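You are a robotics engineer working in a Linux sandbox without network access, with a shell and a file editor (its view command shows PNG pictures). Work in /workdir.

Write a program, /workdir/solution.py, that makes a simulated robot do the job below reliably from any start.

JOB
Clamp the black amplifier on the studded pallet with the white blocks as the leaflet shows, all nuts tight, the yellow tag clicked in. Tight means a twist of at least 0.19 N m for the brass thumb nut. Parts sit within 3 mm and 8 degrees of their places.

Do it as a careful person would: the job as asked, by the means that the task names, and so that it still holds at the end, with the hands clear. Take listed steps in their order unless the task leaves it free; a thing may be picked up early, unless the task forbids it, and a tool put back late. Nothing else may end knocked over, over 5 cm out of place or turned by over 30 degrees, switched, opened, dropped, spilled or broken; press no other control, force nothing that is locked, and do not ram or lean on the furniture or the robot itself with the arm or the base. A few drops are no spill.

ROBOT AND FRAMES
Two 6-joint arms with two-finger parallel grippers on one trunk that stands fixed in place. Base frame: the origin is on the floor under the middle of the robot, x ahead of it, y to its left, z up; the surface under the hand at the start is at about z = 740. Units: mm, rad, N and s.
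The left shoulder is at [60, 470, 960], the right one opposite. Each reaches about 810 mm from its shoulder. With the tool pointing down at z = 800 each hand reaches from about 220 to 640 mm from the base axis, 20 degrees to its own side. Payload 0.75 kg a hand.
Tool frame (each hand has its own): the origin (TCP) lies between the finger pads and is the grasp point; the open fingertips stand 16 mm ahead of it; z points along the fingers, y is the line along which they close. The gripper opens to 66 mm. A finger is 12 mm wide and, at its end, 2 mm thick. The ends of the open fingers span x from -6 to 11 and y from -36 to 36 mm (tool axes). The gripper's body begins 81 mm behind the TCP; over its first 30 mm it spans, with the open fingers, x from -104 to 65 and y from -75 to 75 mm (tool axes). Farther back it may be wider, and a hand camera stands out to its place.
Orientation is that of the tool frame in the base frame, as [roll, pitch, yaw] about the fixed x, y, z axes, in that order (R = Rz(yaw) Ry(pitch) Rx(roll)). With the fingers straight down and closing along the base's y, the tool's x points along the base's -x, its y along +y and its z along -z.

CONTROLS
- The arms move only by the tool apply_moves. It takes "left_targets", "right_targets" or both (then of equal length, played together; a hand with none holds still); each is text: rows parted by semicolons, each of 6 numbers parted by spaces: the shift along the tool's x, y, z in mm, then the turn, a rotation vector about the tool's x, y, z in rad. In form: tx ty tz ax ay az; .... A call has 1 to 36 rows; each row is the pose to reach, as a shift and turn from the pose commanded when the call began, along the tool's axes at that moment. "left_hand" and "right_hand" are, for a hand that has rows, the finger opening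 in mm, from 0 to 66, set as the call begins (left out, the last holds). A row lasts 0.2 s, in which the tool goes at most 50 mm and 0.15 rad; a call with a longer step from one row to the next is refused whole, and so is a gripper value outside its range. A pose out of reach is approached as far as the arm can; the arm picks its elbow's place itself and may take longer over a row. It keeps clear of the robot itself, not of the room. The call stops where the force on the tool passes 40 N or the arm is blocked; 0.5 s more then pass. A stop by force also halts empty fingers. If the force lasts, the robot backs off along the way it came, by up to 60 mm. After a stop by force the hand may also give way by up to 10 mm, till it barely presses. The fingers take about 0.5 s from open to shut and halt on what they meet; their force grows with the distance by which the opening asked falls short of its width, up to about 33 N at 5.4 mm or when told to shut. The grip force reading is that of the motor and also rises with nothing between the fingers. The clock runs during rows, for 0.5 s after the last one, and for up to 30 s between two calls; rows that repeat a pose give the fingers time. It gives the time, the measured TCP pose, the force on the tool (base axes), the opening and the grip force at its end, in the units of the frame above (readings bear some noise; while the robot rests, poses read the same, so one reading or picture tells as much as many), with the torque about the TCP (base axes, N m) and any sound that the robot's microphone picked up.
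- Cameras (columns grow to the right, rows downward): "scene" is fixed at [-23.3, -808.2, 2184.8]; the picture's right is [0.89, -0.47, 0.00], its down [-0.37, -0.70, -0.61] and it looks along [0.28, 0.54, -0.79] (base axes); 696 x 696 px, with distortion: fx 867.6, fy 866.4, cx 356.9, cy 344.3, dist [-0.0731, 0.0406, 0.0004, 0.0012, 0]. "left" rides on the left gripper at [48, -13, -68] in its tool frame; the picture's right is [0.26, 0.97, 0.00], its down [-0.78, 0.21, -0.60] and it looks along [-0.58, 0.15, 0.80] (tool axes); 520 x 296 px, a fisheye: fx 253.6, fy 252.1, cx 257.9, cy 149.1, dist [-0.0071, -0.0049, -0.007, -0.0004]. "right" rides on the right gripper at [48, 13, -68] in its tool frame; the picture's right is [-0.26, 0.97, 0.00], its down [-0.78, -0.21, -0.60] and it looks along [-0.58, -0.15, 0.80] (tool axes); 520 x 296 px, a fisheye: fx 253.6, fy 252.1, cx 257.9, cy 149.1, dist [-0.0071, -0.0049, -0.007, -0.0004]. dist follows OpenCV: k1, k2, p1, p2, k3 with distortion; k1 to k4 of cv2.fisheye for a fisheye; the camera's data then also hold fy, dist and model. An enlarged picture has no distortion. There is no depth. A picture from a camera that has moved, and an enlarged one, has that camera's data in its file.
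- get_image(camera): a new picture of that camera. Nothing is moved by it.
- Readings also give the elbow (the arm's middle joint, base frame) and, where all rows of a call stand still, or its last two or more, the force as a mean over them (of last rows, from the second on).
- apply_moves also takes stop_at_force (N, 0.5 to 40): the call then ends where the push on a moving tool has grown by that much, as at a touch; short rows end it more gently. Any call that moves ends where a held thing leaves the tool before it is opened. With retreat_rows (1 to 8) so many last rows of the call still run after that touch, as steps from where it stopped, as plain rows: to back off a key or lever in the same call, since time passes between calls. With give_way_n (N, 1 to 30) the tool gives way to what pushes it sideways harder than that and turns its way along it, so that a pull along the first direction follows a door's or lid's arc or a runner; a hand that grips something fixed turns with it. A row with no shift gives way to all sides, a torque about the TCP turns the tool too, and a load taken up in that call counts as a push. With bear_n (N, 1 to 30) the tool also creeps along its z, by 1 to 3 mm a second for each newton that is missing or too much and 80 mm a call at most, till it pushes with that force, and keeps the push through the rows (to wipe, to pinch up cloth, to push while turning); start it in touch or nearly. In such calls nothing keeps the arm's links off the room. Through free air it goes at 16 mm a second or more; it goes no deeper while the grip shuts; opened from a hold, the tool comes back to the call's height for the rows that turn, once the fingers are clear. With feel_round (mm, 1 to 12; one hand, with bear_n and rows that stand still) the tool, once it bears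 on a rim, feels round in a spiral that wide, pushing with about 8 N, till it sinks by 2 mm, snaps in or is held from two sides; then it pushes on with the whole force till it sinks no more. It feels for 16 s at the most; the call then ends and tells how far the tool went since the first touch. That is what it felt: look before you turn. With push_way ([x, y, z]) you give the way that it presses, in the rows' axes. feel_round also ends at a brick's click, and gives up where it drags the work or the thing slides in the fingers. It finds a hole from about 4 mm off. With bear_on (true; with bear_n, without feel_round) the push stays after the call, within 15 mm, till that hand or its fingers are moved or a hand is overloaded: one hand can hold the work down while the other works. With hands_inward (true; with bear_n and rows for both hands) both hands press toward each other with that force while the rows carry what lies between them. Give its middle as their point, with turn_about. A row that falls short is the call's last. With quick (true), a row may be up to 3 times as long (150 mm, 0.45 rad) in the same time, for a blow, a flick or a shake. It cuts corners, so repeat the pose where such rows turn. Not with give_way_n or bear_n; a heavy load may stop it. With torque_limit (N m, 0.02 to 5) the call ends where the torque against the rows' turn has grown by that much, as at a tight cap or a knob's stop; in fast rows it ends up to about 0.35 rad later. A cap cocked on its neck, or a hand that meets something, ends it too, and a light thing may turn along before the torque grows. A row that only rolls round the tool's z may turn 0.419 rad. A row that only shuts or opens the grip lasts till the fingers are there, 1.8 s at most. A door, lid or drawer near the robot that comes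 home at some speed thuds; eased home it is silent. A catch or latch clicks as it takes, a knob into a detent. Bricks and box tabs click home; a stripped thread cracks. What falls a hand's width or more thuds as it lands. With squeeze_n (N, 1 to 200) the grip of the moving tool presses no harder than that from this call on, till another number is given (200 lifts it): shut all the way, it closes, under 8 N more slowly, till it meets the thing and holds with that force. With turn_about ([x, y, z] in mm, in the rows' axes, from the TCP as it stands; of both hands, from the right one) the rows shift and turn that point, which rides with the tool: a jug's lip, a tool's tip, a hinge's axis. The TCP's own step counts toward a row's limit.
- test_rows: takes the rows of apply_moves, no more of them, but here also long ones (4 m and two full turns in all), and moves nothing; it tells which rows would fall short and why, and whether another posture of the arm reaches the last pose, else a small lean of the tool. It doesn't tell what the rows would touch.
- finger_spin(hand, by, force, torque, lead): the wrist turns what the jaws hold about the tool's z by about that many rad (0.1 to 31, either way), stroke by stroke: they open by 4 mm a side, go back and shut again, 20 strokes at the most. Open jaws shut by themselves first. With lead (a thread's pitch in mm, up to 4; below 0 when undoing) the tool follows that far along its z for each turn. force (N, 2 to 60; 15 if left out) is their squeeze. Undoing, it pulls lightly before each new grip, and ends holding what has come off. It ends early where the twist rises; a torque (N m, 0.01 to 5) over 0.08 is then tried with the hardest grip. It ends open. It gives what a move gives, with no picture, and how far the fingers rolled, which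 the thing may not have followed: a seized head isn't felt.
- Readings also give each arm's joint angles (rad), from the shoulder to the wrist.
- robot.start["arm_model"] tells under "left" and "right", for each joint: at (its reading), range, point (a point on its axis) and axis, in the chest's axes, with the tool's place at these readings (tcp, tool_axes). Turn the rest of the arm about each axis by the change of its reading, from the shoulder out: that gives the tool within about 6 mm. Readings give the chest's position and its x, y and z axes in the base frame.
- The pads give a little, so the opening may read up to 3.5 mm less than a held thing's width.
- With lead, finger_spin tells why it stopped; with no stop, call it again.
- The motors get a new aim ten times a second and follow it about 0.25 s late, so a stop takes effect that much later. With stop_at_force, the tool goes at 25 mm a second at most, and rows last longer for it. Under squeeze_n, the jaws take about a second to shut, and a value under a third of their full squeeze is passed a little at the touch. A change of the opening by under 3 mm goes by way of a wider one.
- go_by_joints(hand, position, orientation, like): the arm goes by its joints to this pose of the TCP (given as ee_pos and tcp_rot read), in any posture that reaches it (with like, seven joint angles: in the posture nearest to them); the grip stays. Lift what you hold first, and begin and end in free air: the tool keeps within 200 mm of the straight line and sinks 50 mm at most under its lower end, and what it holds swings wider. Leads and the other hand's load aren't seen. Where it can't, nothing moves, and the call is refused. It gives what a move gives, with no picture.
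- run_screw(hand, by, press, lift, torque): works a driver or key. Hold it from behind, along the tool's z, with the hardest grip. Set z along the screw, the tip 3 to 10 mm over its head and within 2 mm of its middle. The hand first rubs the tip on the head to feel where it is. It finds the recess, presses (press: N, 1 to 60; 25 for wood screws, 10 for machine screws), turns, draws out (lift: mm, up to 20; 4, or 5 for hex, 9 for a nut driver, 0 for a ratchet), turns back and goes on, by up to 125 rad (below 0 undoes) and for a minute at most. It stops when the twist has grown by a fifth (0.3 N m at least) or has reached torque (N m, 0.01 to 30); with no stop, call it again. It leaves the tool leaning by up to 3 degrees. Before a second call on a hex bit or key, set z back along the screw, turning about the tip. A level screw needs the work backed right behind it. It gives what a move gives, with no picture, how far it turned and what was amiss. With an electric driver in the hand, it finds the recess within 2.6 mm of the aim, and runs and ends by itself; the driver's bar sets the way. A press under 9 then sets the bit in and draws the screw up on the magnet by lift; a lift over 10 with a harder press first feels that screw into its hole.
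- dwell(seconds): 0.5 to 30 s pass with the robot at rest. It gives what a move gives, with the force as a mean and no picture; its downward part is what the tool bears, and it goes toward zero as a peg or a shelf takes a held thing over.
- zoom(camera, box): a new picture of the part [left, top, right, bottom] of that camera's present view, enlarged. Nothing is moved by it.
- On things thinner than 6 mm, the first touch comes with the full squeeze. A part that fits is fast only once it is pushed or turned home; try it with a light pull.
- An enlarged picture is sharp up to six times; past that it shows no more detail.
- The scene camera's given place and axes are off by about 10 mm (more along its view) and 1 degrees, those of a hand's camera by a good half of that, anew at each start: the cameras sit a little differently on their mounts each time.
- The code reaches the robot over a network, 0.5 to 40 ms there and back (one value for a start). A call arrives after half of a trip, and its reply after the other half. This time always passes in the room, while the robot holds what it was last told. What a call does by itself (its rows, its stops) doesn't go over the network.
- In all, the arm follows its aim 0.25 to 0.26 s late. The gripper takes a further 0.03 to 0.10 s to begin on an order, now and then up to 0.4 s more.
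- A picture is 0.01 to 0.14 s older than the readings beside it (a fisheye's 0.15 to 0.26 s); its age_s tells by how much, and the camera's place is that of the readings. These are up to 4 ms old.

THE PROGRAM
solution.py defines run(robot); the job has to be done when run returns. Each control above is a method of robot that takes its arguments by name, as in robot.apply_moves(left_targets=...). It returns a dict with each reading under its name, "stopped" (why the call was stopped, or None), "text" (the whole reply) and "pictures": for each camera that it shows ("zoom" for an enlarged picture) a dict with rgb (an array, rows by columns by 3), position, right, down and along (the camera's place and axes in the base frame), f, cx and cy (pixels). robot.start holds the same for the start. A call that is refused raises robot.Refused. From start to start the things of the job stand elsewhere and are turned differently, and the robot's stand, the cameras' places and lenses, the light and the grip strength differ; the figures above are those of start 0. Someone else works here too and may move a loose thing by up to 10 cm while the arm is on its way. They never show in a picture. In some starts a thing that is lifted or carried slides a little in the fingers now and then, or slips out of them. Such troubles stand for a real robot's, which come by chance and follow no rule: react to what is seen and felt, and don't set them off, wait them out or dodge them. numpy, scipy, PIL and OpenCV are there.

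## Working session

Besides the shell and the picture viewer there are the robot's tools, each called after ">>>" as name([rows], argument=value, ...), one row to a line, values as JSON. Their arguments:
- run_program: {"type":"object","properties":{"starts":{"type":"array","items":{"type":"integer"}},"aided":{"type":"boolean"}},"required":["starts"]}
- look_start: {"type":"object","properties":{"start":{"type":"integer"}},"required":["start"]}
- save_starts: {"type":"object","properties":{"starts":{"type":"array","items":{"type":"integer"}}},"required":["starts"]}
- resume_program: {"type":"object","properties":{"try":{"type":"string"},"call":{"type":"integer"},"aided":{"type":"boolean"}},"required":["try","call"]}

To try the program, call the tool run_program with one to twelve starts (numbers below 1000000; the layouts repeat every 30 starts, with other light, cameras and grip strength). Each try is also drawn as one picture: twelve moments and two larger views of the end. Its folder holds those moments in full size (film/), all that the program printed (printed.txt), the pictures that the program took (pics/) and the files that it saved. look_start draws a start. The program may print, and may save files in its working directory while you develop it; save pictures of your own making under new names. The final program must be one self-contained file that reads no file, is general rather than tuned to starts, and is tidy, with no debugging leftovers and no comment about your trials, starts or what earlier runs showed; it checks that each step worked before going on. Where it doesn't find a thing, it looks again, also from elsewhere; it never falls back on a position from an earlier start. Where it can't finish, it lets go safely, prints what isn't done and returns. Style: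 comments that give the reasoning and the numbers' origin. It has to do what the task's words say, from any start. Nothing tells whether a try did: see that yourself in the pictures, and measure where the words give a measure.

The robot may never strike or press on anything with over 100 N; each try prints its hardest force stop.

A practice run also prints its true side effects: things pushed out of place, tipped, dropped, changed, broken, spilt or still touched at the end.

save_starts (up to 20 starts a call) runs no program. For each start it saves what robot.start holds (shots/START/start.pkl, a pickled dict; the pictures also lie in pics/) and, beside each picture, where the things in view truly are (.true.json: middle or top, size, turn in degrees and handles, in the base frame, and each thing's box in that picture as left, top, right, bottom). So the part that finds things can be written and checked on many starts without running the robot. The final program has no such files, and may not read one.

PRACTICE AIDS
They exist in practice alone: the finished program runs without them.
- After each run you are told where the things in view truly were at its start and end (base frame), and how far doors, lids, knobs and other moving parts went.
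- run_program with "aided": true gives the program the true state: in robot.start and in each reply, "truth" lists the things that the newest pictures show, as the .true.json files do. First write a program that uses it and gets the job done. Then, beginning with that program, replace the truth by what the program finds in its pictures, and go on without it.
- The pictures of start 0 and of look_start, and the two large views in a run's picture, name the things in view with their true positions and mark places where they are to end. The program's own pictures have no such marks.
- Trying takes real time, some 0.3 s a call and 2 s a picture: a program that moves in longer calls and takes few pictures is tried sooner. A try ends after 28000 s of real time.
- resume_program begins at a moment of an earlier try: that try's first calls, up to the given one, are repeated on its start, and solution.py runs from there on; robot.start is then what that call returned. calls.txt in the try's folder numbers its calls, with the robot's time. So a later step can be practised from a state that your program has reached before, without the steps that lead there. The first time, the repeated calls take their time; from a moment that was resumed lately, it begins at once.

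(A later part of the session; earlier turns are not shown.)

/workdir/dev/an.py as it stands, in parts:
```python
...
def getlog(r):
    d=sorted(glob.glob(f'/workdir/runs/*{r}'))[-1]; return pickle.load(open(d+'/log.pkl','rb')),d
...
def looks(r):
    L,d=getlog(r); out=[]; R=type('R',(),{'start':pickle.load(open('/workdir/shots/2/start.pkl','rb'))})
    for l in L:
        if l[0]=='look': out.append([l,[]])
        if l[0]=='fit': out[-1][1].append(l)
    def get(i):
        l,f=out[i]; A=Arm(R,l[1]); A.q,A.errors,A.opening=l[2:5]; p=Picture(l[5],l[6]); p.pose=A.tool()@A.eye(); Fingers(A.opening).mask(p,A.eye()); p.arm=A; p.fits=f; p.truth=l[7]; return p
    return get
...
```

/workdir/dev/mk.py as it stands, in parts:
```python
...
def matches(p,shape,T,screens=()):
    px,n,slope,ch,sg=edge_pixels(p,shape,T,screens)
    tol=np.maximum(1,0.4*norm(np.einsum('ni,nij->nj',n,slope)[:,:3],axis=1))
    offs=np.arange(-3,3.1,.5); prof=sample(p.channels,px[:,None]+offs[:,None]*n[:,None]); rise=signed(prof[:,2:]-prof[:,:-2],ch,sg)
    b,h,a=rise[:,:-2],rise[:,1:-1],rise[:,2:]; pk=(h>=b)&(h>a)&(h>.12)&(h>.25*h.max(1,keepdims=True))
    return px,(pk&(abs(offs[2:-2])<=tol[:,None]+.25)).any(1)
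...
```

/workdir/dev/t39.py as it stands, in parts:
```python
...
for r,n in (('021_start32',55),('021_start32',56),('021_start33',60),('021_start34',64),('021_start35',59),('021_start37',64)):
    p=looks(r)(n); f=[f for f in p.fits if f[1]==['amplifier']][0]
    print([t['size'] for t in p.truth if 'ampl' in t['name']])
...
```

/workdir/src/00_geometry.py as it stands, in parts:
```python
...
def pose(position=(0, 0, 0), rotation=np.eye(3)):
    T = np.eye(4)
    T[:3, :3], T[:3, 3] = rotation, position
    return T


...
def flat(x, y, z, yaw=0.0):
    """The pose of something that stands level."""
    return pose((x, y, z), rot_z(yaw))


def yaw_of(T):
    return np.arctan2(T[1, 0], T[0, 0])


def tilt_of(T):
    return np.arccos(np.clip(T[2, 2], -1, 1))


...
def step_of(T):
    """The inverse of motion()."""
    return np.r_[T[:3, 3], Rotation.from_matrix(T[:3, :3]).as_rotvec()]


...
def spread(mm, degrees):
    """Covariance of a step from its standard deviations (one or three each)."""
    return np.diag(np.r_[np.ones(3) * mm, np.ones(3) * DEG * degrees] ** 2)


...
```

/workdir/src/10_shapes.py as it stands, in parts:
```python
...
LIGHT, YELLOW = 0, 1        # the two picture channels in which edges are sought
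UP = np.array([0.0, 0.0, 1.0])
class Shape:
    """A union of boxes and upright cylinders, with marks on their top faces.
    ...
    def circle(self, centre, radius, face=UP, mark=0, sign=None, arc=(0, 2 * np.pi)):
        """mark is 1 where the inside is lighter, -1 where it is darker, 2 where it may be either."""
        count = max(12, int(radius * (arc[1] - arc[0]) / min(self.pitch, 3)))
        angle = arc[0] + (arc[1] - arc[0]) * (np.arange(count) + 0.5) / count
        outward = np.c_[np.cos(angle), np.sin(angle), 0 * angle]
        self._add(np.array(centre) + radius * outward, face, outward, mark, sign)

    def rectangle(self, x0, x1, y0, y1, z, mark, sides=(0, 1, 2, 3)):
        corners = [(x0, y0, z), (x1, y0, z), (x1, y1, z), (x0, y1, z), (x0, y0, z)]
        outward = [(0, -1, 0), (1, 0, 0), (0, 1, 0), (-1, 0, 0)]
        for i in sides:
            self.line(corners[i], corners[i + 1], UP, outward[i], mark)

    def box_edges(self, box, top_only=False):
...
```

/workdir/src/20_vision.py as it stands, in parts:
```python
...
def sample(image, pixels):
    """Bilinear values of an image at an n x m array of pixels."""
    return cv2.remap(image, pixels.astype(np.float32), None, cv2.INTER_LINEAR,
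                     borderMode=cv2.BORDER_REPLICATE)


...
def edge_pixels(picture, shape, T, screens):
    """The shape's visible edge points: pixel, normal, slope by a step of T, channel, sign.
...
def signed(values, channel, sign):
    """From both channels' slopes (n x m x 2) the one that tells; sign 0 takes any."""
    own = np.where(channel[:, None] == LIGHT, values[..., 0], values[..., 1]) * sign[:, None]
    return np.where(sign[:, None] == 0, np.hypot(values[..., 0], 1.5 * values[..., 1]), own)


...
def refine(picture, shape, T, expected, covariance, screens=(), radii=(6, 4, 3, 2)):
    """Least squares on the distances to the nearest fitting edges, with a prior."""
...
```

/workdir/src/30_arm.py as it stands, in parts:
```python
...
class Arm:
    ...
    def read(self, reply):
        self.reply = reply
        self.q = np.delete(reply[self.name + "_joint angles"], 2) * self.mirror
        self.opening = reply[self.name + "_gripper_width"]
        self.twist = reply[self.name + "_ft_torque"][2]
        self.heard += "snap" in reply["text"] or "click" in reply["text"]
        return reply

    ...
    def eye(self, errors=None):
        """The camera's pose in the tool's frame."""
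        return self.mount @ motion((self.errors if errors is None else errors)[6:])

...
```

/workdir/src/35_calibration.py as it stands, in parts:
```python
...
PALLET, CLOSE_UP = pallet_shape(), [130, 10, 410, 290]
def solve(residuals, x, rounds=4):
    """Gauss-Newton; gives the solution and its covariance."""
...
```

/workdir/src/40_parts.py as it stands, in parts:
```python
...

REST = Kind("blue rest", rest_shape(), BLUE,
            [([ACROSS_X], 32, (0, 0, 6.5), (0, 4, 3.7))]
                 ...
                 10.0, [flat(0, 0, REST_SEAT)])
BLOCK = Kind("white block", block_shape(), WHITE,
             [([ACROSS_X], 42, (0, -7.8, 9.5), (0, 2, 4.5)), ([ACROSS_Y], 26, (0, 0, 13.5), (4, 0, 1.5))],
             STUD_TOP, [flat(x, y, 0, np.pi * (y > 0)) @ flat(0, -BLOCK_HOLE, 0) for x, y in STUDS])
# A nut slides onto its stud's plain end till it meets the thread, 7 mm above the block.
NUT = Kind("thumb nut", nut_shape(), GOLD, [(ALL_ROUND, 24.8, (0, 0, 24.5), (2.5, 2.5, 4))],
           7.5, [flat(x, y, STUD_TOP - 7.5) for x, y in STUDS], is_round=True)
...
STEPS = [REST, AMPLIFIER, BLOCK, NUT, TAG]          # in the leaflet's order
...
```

View /workdir/dev/a.png

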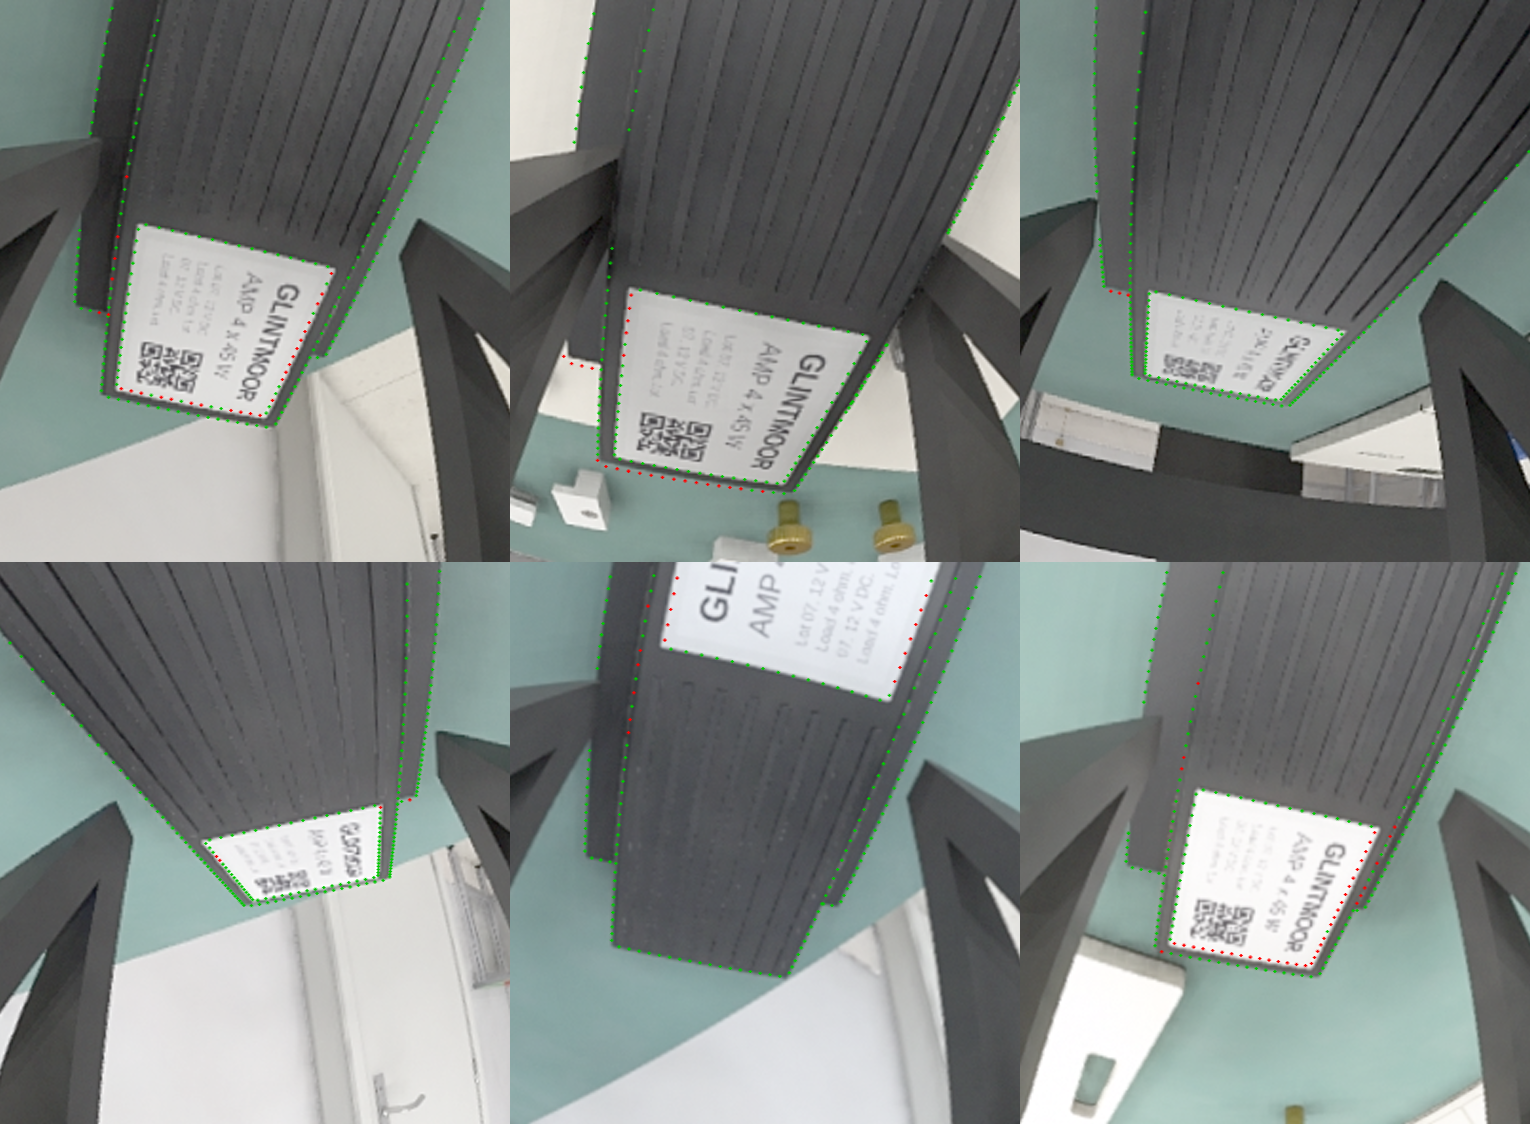

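```bash
cd /workdir/dev; cat > t40.py <<'E'
from mk import *
def mk(v):
    top,l0,l1,lw,lz,fl,fw,ft,bw,bl=v
    s=Shape([[(-bl,-bw,0),(bl,bw,top)],[(-fl,-fw,0),(fl,fw,ft)]],outline=(LIGHT,-1),pitch=3.1)
    for b in s.boxes: s.box_edges(b)
    s.rectangle(l0,l1,-lw,lw,lz,1); return s
v=np.array([26.8,13.5,69.7,22.6,26.9,63.9,42.4,2.5,27,75]); v0=v.copy()
views=[]; KN={k.name:k for k in STEPS}
for r in ['021_start3%d'%i for i in range(2,8)]:
    L,d=getlog(r); g=looks(r); nl=-1; snap=None; step=-1; n=0
    for l in L:
        if l[0]=='step': snap=l[3]; step+=1
        if l[0]=='look':
            nl+=1
            if nl<30 or step>14: continue
            p=g(nl); F=[f for f in p.fits if f[1]==['amplifier'] and f[3]>.7*f[4] and f[3]>60]
            scr=[]
            if F: T=max(F,key=lambda f:f[3])[2]
            else:
                P=[f for f in p.fits if not f[1] and f[3]>.7*f[4]]; am=[x for x in (snap or {'parts':[]})['parts'] if x[0]=='amplifier' and x[2] is not None]
                if not(P and am) or l[4]<45 or step>10: continue
                T=P[0][2]@am[0][2]; scr=[(PALLET,P[0][2])]+[(KN[x[0]].shape,P[0][2]@x[2]) for x in snap['parts'] if x[2] is not None and x[0]!='amplifier']+[(BLOCK.shape,f[2]) for f in p.fits if f[1]==['white block']]
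            held=l[4]<56 and F
            W=p.pose@T
            if not held: W=flat(*W[:2,3],W[2,3],yaw_of(W)); T=inv(p.pose)@W
            views.append([p,T,T,scr,spread((3,3,1.5),(2,2,2)) if held else spread((3,3,1.),(.3,.3,2))])
print(len(views))
for it in range(4):
    S=mk(v); Sd=[mk(v+0.002*e) for e in np.eye(len(v))]
    H=np.diag(1/np.array([2,2,2,2,2,2,2,2,.1,.1])**2); b=H@(v0-v); sh=[]
    for V in views:
        p,T,T0,scr,cov=V; f=refine(p,S,T,T0,cov,scr); V[1]=T=f.T; sh.append(f.share)
        px,n,sl,ch,sg=edge_pixels(p,S,T,scr); D=[edge_pixels(p,s,T,scr)[0] for s in Sd]
        if any(len(x)!=len(px) for x in D) or f.share<.6: continue
        Jv=np.array([((x-px)*n).sum(1)/0.002 for x in D]).T; Jp=np.einsum('ni,nij->nj',n,sl)
        offs=np.arange(-4,4.1,.5); prof=sample(p.channels,px[:,None]+offs[:,None]*n[:,None]); rise=signed(prof[:,2:]-prof[:,:-2],ch,sg)
        bb,h,a=rise[:,:-2],rise[:,1:-1],rise[:,2:]; pk=(h>=bb)&(h>a)&(h>.3)&(h>.4*h.max(1,keepdims=True)); place=offs[2:-2]+.25*(bb-a)/np.minimum(bb-2*h+a,-1e-6)
        w=np.where(pk,1/(1+(place/1.5)**2)**2,0); k=w.argmax(1); i=np.arange(len(k)); w=w[i,k]; e=place[i,k]
        P=inv(cov); A=(Jp.T*w)@Jp+P; B=(Jp.T*w)@Jv; gp=Jp.T@(w*e)-P@step_of(inv(T0)@T)
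        H+=(Jv.T*w)@Jv-B.T@inv(A)@B; b+=Jv.T@(w*e)-B.T@inv(A)@gp
    v=v+1.3*np.linalg.solve(H,b); print(v,np.mean(sh))
print(np.sqrt(np.diag(inv(H))))
E
time python t40.py
```

```text
74
[26.68 13.85 70.55 22.82 27.3  64.38 42.27  1.97 26.92 75.28] 0.8726203212276592
[26.69 13.93 70.61 22.79 27.38 64.39 42.24  1.94 26.91 75.23] 0.9334132918629963
[26.68 13.93 70.61 22.8  27.37 64.41 42.25  1.93 26.92 75.24] 0.9330840006323218
[26.68 13.93 70.61 22.8  27.37 64.41 42.25  1.93 26.92 75.23] 0.9331107978444656
[0.05 0.05 0.06 0.02 0.05 0.06 0.04 0.06 0.02 0.06]
real	0m47.358s
user	0m45.861s
sys	0m1.464s
```

```bash
cd /workdir/dev; cat > t41.py <<'E'
from mk import *
KN={k.name:k for k in STEPS}
def rest(v):
    hx,hy,b,t,wx,cx,cy,ox,oy,r=v
    s=Shape([[(-hx,-hy,0),(hx,hy,b)],[(wx,-hy,0),(hx,hy,t)],[(cx,-hy,0),(hx,-cy,t)],[(cx,cy,0),(hx,hy,t)]],outline=(YELLOW,-1),pitch=2.03)
    for x in s.boxes: s.box_edges(x)
    for y in (oy,-oy): s.circle((ox,y,b),r,mark=-1)
    return s
def block(v):
    hx,hy,by,t,lz,oy,r,r2=v
    s=Shape([[(-hx,-hy,0),(hx,by,t)],[(-hx,-hy,lz),(hx,hy,t)]],outline=(LIGHT,0),pitch=1.53)
    for x in s.boxes: s.box_edges(x)
    s.circle((0,oy,t),r,mark=-1); s.circle((0,oy,t),r2,mark=2); return s
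def nut(v):
    R,Rt,z0,top,rs,rh=v
    s=Shape(cylinders=[(0,0,R,z0,top-.7),(0,0,Rt,z0+.1,top),(0,0,rs,0,z0+.1)],outline=(YELLOW,1),pitch=1.53)
    s.circle((0,0,top),Rt); s.circle((0,0,z0),R,face=-UP); s.circle((0,0,0),rs,face=-UP); s.circle((0,0,top),rh,mark=-1)
    s.sides=[(0,0,R,21,27.5,YELLOW,1),(0,0,rs,1,19,YELLOW,1)]; return s
name,mk,v={'r':('blue rest',rest,[16,36,8.8,18.8,8,-1.8,28,-2,16,3.5]),'b':('white block',block,[21,13,.9,17.6,12.5,-5.45,3.3,5.22]),'n':('thumb nut',nut,[12.4,11.6,19.9,29,6.3,3.3])}[sys.argv[1]]
v=np.array(v,float); v0=v.copy(); views=[]
for r in ['021_start3%d'%i for i in range(2,8)]:
    L,d=getlog(r); g=looks(r); nl=-1; snap=None; n=0
    table=[l[1][26]-12 for l in L if l[0]=='cal'][0]
    for l in L:
        if l[0]=='look':
            nl+=1; p=None
        if l[0]=='fit' and l[1]==[name] and l[3]>.75*l[4] and l[3]>50 and p is None and n<22:
            p=g(nl); W=p.pose@l[2]
            if not p.lens or tilt_of(W)>.04: continue
            z=table if abs(W[2,3]-table)<3 else table+12 if abs(W[2,3]-table-12)<3 else None
            if z is None: continue
            T=inv(p.pose)@flat(*W[:2,3],z,yaw_of(W)); n+=1
            views.append([p,T,T,[],spread((3,3,.5),(.3,.3,2))])
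print(len(views))
s=open('t40.py').read(); exec(s[s.index('for it in range(4)'):].replace('np.array([2,2,2,2,2,2,2,2,.1,.1])','np.full(len(v),1.)'))
E
for k in r b n; do python t41.py $k | tail -3; done
```

```text
[15.99 35.98  8.36 18.17  7.87 -1.6  27.89 -2.   16.06  3.41] 0.9574267389254927
[15.98 35.98  8.35 18.16  7.87 -1.6  27.89 -2.   16.06  3.41] 0.9566525148724718
[0.02 0.04 0.09 0.08 0.02 0.03 0.04 0.03 0.03 0.02]
[21.1  13.08  1.03 17.52 12.79 -5.55  3.14  5.08] 0.8963016219363218
[21.09 13.08  1.03 17.53 12.8  -5.55  3.14  5.08] 0.8963548346777458
[0.02 0.01 0.07 0.05 0.09 0.02 0.02 0.02]
[11.98 12.02 19.31 28.34  5.89  3.07] 0.8865232836590293
[11.97 12.11 19.36 28.15  5.87  3.07] 0.9013690778042457
[0.03 0.02 0.1  0.08 0.04 0.03]
```

```bash
cd /workdir; ls; wc -l src/*; ls dev; ls runs
```

```text
dev
pics
runs
shots
solution.py
src
start0
   94 src/00_geometry.py
  212 src/10_shapes.py
  189 src/20_vision.py
   41 src/25_fingers.py
  226 src/30_arm.py
   96 src/35_calibration.py
   83 src/40_parts.py
  238 src/50_room.py
   36 src/55_route.py
  177 src/60_finding.py
  354 src/70_handling.py
  161 src/80_job.py
 1907 total
a.png
an.py
an2.py
b.png
basic.py
build.sh
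cad.py
cad_amplifier.png
cad_block.png
cad_nut.png
cad_pallet.py
cad_parts.py
cad_rest.png
cad_tag.png
cases.pkl
cases2.pkl
debug.py
e1.py
e2.py
e3.py
e4.py
e40.py
e41.py
e5.py
e6.py
e_common.py
ed.py
kin.py
lay.py
leaf.png
lib.py
m0.png
m12.png
m24.png
main.py
mk.py
mont.py
pal.pkl
pl.py
r30.npy
rect.py
scn.py
show.py
showlog.py
sv.py
t1.pkl
t1.py
t10.py
t11.py
t12.py
t13.py
t14.py
t15.py
t16.py
t17.py
t18.py
t19.py
t2.py
t20.py
t21.py
t22.py
t23.py
t3.py
t30.py
t31.py
t32.py
t33.py
t34.py
t35.py
t36.py
t37.py
t38.py
t39.py
t4.py
t40.py
t41.py
t5.py
t6.py
t7.py
t8.py
t9.py
002_start1
004_start24
005_start4
005_start9
006_start3
007_start18
007_start20
007_start24
008_start3
009_start2
010_start2
011_start2
012_start2
013_start24
014_start24
015_start24
016_start24
017_start24
018_start39
018_start40
018_start41
018_start42
018_start43
018_start44
018_start46
018_start52
019_start32
019_start33
020_start32
020_start33
020_start34
021_start32
021_start33
021_start34
021_start35
021_start36
021_start37
022_start32
```

```bash
cd /workdir; cat src/00_geometry.py src/10_shapes.py
```

```text
import collections
import functools
import itertools

import cv2
import numpy as np
from numpy.linalg import inv, norm
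from scipy.spatial import ConvexHull
from scipy.spatial.transform import Rotation

# ---------------------------------------------------------------------------
# Rigid motions. Poses are 4 x 4 matrices; lengths are in mm, angles in rad.
# ---------------------------------------------------------------------------

DEG = np.pi / 180


def pose(position=(0, 0, 0), rotation=np.eye(3)):
    T = np.eye(4)
    T[:3, :3], T[:3, 3] = rotation, position
    return T


def rot_x(a):
    c, s = np.cos(a), np.sin(a)
    return np.array([[1, 0, 0], [0, c, -s], [0, s, c]])


def rot_y(a):
    c, s = np.cos(a), np.sin(a)
    return np.array([[c, 0, s], [0, 1, 0], [-s, 0, c]])


def rot_z(a):
    c, s = np.cos(a), np.sin(a)
    return np.array([[c, -s, 0], [s, c, 0], [0, 0, 1]])


def flat(x, y, z, yaw=0.0):
    """The pose of something that stands level."""
    return pose((x, y, z), rot_z(yaw))


def yaw_of(T):
    return np.arctan2(T[1, 0], T[0, 0])


def tilt_of(T):
    return np.arccos(np.clip(T[2, 2], -1, 1))


def wrap(a):
    return (a + np.pi) % (2 * np.pi) - np.pi


def motion(step):
    """The pose made of a shift and a rotation vector (six numbers)."""
    return pose(step[:3], cv2.Rodrigues(np.array(step[3:], float))[0])


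def step_of(T):
    """The inverse of motion()."""
    return np.r_[T[:3, 3], Rotation.from_matrix(T[:3, :3]).as_rotvec()]


def apply(T, points):
    return np.asarray(points, float) @ T[:3, :3].T + T[:3, 3]


def shifted(T, shift):
    """T moved along the axes of the frame that it is given in."""
    return pose(T[:3, 3] + shift, T[:3, :3])


def lifted(T, height):
    return shifted(T, (0, 0, height))


def adjoint(T):
    """Carries a small step from the frame T to the frame that T is given in."""
    R, p = T[:3, :3], T[:3, 3]
    return np.block([[R, np.cross(p, R.T).T], [np.zeros((3, 3)), R]])


def spread(mm, degrees):
    """Covariance of a step from its standard deviations (one or three each)."""
    return np.diag(np.r_[np.ones(3) * mm, np.ones(3) * DEG * degrees] ** 2)


def carried(T, covariance):
    A = adjoint(T)
    return A @ covariance @ A.T


# ---------------------------------------------------------------------------
# Shapes: solids for sight lines and clearance, and edges for pose fitting.
# ---------------------------------------------------------------------------

LIGHT, YELLOW = 0, 1        # the two picture channels in which edges are sought
UP = np.array([0.0, 0.0, 1.0])


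class Shape:
    """A union of boxes and upright cylinders, with marks on their top faces.

    outline is (channel, sign): how the thing differs from what lies behind it.
    """

    def __init__(self, boxes=(), cylinders=(), outline=(LIGHT, 1), pitch=2.0):
        self.boxes = np.array(boxes, float).reshape(-1, 2, 3)           # low, high corner
        self.cylinders = np.array(cylinders, float).reshape(-1, 5)      # x, y, r, low z, high z
        self.outline, self.pitch = outline, pitch
        # No point of it is farther from its origin than this.
        self.extent = max([norm(abs(box).max(0)) for box in self.boxes]
                          + [np.hypot(np.hypot(x, y) + r, high) for x, y, r, _, high in self.cylinders])
        # A row: point, the normals of the two faces that meet there, mark, outline sign.
        self.samples = np.zeros((0, 11))
        self.sides = []

    def _add(self, points, first, second, mark, sign=None):
        rows = np.full((len(points), 11), float(self.outline[1] if sign is None else sign))
        rows[:, :3], rows[:, 3:6], rows[:, 6:9], rows[:, 9] = points, first, second, mark
        if not mark:
            # Where two solids join flush there is no edge to be seen.
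            aside = 0.3 * (rows[:, 3:6] - rows[:, 6:9])
            rows = rows[(self.distance(points + aside) > 0.1) & (self.distance(points - aside) > 0.1)]
        self.samples = np.vstack([self.samples, rows])

    def line(self, a, b, first, second, mark=0):
        a, b = np.array(a, float), np.array(b, float)
        count = max(2, int(norm(b - a) / self.pitch))
        self._add(a + np.outer((np.arange(count) + 0.5) / count, b - a), first, second, mark)

    def circle(self, centre, radius, face=UP, mark=0, sign=None, arc=(0, 2 * np.pi)):
        """mark is 1 where the inside is lighter, -1 where it is darker, 2 where it may be either."""
        count = max(12, int(radius * (arc[1] - arc[0]) / min(self.pitch, 3)))
        angle = arc[0] + (arc[1] - arc[0]) * (np.arange(count) + 0.5) / count
        outward = np.c_[np.cos(angle), np.sin(angle), 0 * angle]
        self._add(np.array(centre) + radius * outward, face, outward, mark, sign)

    def rectangle(self, x0, x1, y0, y1, z, mark, sides=(0, 1, 2, 3)):
        corners = [(x0, y0, z), (x1, y0, z), (x1, y1, z), (x0, y1, z), (x0, y0, z)]
        outward = [(0, -1, 0), (1, 0, 0), (0, 1, 0), (-1, 0, 0)]
        for i in sides:
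            self.line(corners[i], corners[i + 1], UP, outward[i], mark)

    def box_edges(self, box, top_only=False):
        axes = np.eye(3)
        for (i, j, k), (s, t) in itertools.product([(2, 0, 1), (2, 1, 0), (0, 1, 2)],
                                                   itertools.product((0, 1), repeat=2)):
            if top_only and (i != 2 or s == 0):
                continue
            a = np.zeros(3)
            a[i], a[j], a[k] = box[s][i], box[t][j], box[0][k] + 0.8     # corners are rounded
            b = a.copy()
            b[k] = box[1][k] - 0.8
            self.line(a, b, axes[i] * (2 * s - 1), axes[j] * (2 * t - 1))

    def distance(self, points):
        """Signed distance of the points from the nearest solid."""
        points = np.asarray(points, float)
        best = np.full(points.shape[:-1], 1e6)
        for low, high in self.boxes:
            d = np.maximum(low - points, points - high)
            best = np.minimum(best, norm(np.maximum(d, 0), axis=-1) + np.minimum(d.max(-1), 0))
        for x, y, r, low, high in self.cylinders:
            a = np.hypot(points[..., 0] - x, points[..., 1] - y) - r
            b = np.maximum(low - points[..., 2], points[..., 2] - high)
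            best = np.minimum(best, np.hypot(np.maximum(a, 0), np.maximum(b, 0))
                              + np.minimum(np.maximum(a, b), 0))
        return best

    def hides(self, points, eye, grow=-0.15):
        """Which of the points lie behind a solid (grown by so much) as seen from eye."""
        ray = eye - points
        ray[abs(ray) < 1e-9] = 1e-9
        hidden = np.zeros(len(points), bool)
        for low, high in self.boxes:
            a, b = (low - grow - points) / ray, (high + grow - points) / ray
            hidden |= np.maximum(np.minimum(a, b).max(1), 0) < np.minimum(np.maximum(a, b).min(1), 1)
        length2 = (ray[:, :2] ** 2).sum(1)
        for x, y, r, low, high in self.cylinders:
            off = points[:, :2] - (x, y)
            middle = -(off * ray[:, :2]).sum(1) / length2
            half = np.sqrt(np.maximum(middle ** 2 - ((off ** 2).sum(1) - (r + grow) ** 2) / length2, 0))
            a, b = (low - grow - points[:, 2]) / ray[:, 2], (high + grow - points[:, 2]) / ray[:, 2]
            hidden |= (np.maximum(np.maximum(middle - half, np.minimum(a, b)), 0)
                       < np.minimum(np.minimum(middle + half, np.maximum(a, b)), 1))
        return hidden

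    def edges(self, eye):
        """Visible edge points: point, tangent, way to the telling side, channel, sign."""
        point, first, second, signs = np.split(self.samples, [3, 6, 9], axis=1)
        mark, sign = signs.T
        view = eye - point
        view /= norm(view, axis=1)[:, None]
        facing1, facing2 = (first * view).sum(1), (second * view).sum(1)
        front1, front2 = facing1 > 0, facing2 > 0
        crease = front1 & front2
        keep = np.where(mark != 0, facing1 > 0.15, np.where(crease, np.minimum(facing1, facing2) > 0.1, front1 | front2))
        inward = np.where(front1[:, None], -second, -first)
        channel = np.where((mark != 0) | crease, LIGHT, self.outline[0])
        # Which side is the lighter one isn't known at a crease, nor where the thing lies before itself.
        before_itself = self.hides(point - 0.5 * inward, point - 300 * view)
        sign = np.where(mark != 0, np.where(abs(mark) == 1, mark, 0), np.where(crease | before_itself, 0, sign))
        rows = [np.c_[point, np.cross(first, second), inward, channel, sign][keep]]
        for x, y, r, low, high, side_channel, side_sign in self.sides:
            towards = eye[:2] - (x, y)
            heights = np.linspace(low, high, max(3, int((high - low) / min(self.pitch, 2))))
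            for s in (1, -1):
                a = np.arctan2(towards[1], towards[0]) + s * np.arccos(min(1, r / norm(towards)))
                row = [x + r * np.cos(a), y + r * np.sin(a), 0, 0, 0, 1, -np.cos(a), -np.sin(a), 0,
                       side_channel, side_sign]
                rows.append(np.tile(row, (len(heights), 1)))
                rows[-1][:, 2] = heights
        rows = np.vstack(rows)
        return rows[~self.hides(rows[:, :3], eye)]


# All sizes below were measured in enlarged pictures of the things. A part's frame
# lies in the middle of its underside; the pallet's lies in the middle of its top
# face, with x towards its tab.

PLATE = 12.0                                    # the pallet's top above the table
STUDS = [(x, y) for x in (42.0, -42.0) for y in (49.3, -49.3)]
STUD_TOP, PIN_TOP, RING_TOP = 32.0, 8.0, 6.0
PINS = [(x, y) for x in (66.0, -66.0) for y in (16.0, -16.0)]
RING = (108.0, -78.0)
BLOCK_HOLE, BLOCK_TOP, NUT_TOP, TAG_TOP = -5.45, 17.6, 29.0, 16.0
REST_SEAT, AMP_TOP = 9.0, 26.8


def pallet_shape():
    shape = Shape([[(-140, -137, -PLATE), (140, 137, 0)], [(139, -13.8, -PLATE), (153.5, 18.1, 0)]],
                  [(x, y, 3, 0, STUD_TOP) for x, y in STUDS] + [(x, y, 3, 0, PIN_TOP) for x, y in PINS]
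                  + [(*RING, 17, 0, RING_TOP)], pitch=5.0)
    for box in shape.boxes:
        shape.box_edges(box, top_only=True)
    shape.rectangle(-138, 150, 1.45, 2.95, 0, -1, sides=(0, 2))         # the scribed line
    for y in (117.5, -117.5):                                           # the hand slots
        shape.rectangle(-54, 50, y - 8.9, y + 8.9, 0, -1, sides=(0, 2))
        shape.rectangle(-59, 50, y - 4, y + 4, 0, -1, sides=(3,))
        shape.circle((50, y, 0), 8.9, mark=-1, arc=(-1.5, 1.5))
    shape.circle((*RING, RING_TOP), 17, sign=-1)                        # the ring is grey
    shape.circle((*RING, 0.4), 17, face=-UP, sign=-1)
    shape.sides = [(x, y, 3, 3, STUD_TOP - 2, LIGHT, -1) for x, y in STUDS]
    return shape


def stud_shape():
    shape = Shape(cylinders=[(0, 0, 3, 0, STUD_TOP)])
    shape.circle((0, 0, STUD_TOP), 3)
    return shape


def rest_shape():
    shape = Shape([[(-16, -36, 0), (16, 36, 8.8)], [(8, -36, 0), (16, 36, 18.8)],
                   [(-1.8, -36, 0), (16, -28, 18.8)], [(-1.8, 28, 0), (16, 36, 18.8)]],
                  outline=(YELLOW, -1))
    for box in shape.boxes:
        shape.box_edges(box)
    for y in (16, -16):
        shape.circle((-2, y, 8.8), 3.5, mark=-1)
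    return shape


def amplifier_shape():
    shape = Shape([[(-75, -27, 0), (75, 27, AMP_TOP)], [(-63.9, -42.4, 0), (63.9, 42.4, 2.5)]],
                  outline=(LIGHT, -1), pitch=3.0)
    for box in shape.boxes:
        shape.box_edges(box)
    shape.rectangle(13.5, 69.7, -22.6, 22.6, AMP_TOP, 1)                # the label
    return shape


def block_shape():
    shape = Shape([[(-21, -13, 0), (21, 0.9, BLOCK_TOP)], [(-21, -13, 12.5), (21, 13, BLOCK_TOP)]],
                  outline=(LIGHT, 0), pitch=1.5)
    for box in shape.boxes:
        shape.box_edges(box)
    shape.circle((0, BLOCK_HOLE, BLOCK_TOP), 3.3, mark=-1)              # the bore
    shape.circle((0, BLOCK_HOLE, BLOCK_TOP), 5.22, mark=2)              # its shiny sleeve
    return shape


def nut_shape():
    shape = Shape(cylinders=[(0, 0, 12.4, 19.9, 28.3), (0, 0, 11.6, 20, NUT_TOP), (0, 0, 6.3, 0, 20)],
                  outline=(YELLOW, 1), pitch=1.5)
    shape.circle((0, 0, NUT_TOP), 11.6)
    shape.circle((0, 0, 19.9), 12.4, face=-UP)
    shape.circle((0, 0, 0), 6.3, face=-UP)
    shape.circle((0, 0, NUT_TOP), 3.3, mark=-1)
    shape.sides = [(0, 0, 12.4, 21, 27.5, YELLOW, 1), (0, 0, 6.3, 1, 19, YELLOW, 1)]
    return shape


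def tag_shape():
    shape = Shape(cylinders=[(0, 0, 13, 0.7, 15.3), (0, 0, 12.3, 0, TAG_TOP)], outline=(YELLOW, 1), pitch=1.5)
    shape.circle((0, 0, 15.4), 12.9)
    shape.circle((0, 0, 0.7), 13, face=-UP)
    shape.circle((0, 0, TAG_TOP), 7.5, mark=-1)                         # the printed ring
    shape.circle((0, 0, TAG_TOP), 6.0, mark=1)
    shape.sides = [(0, 0, 13, 2, 14, YELLOW, 1)]
    return shape
```

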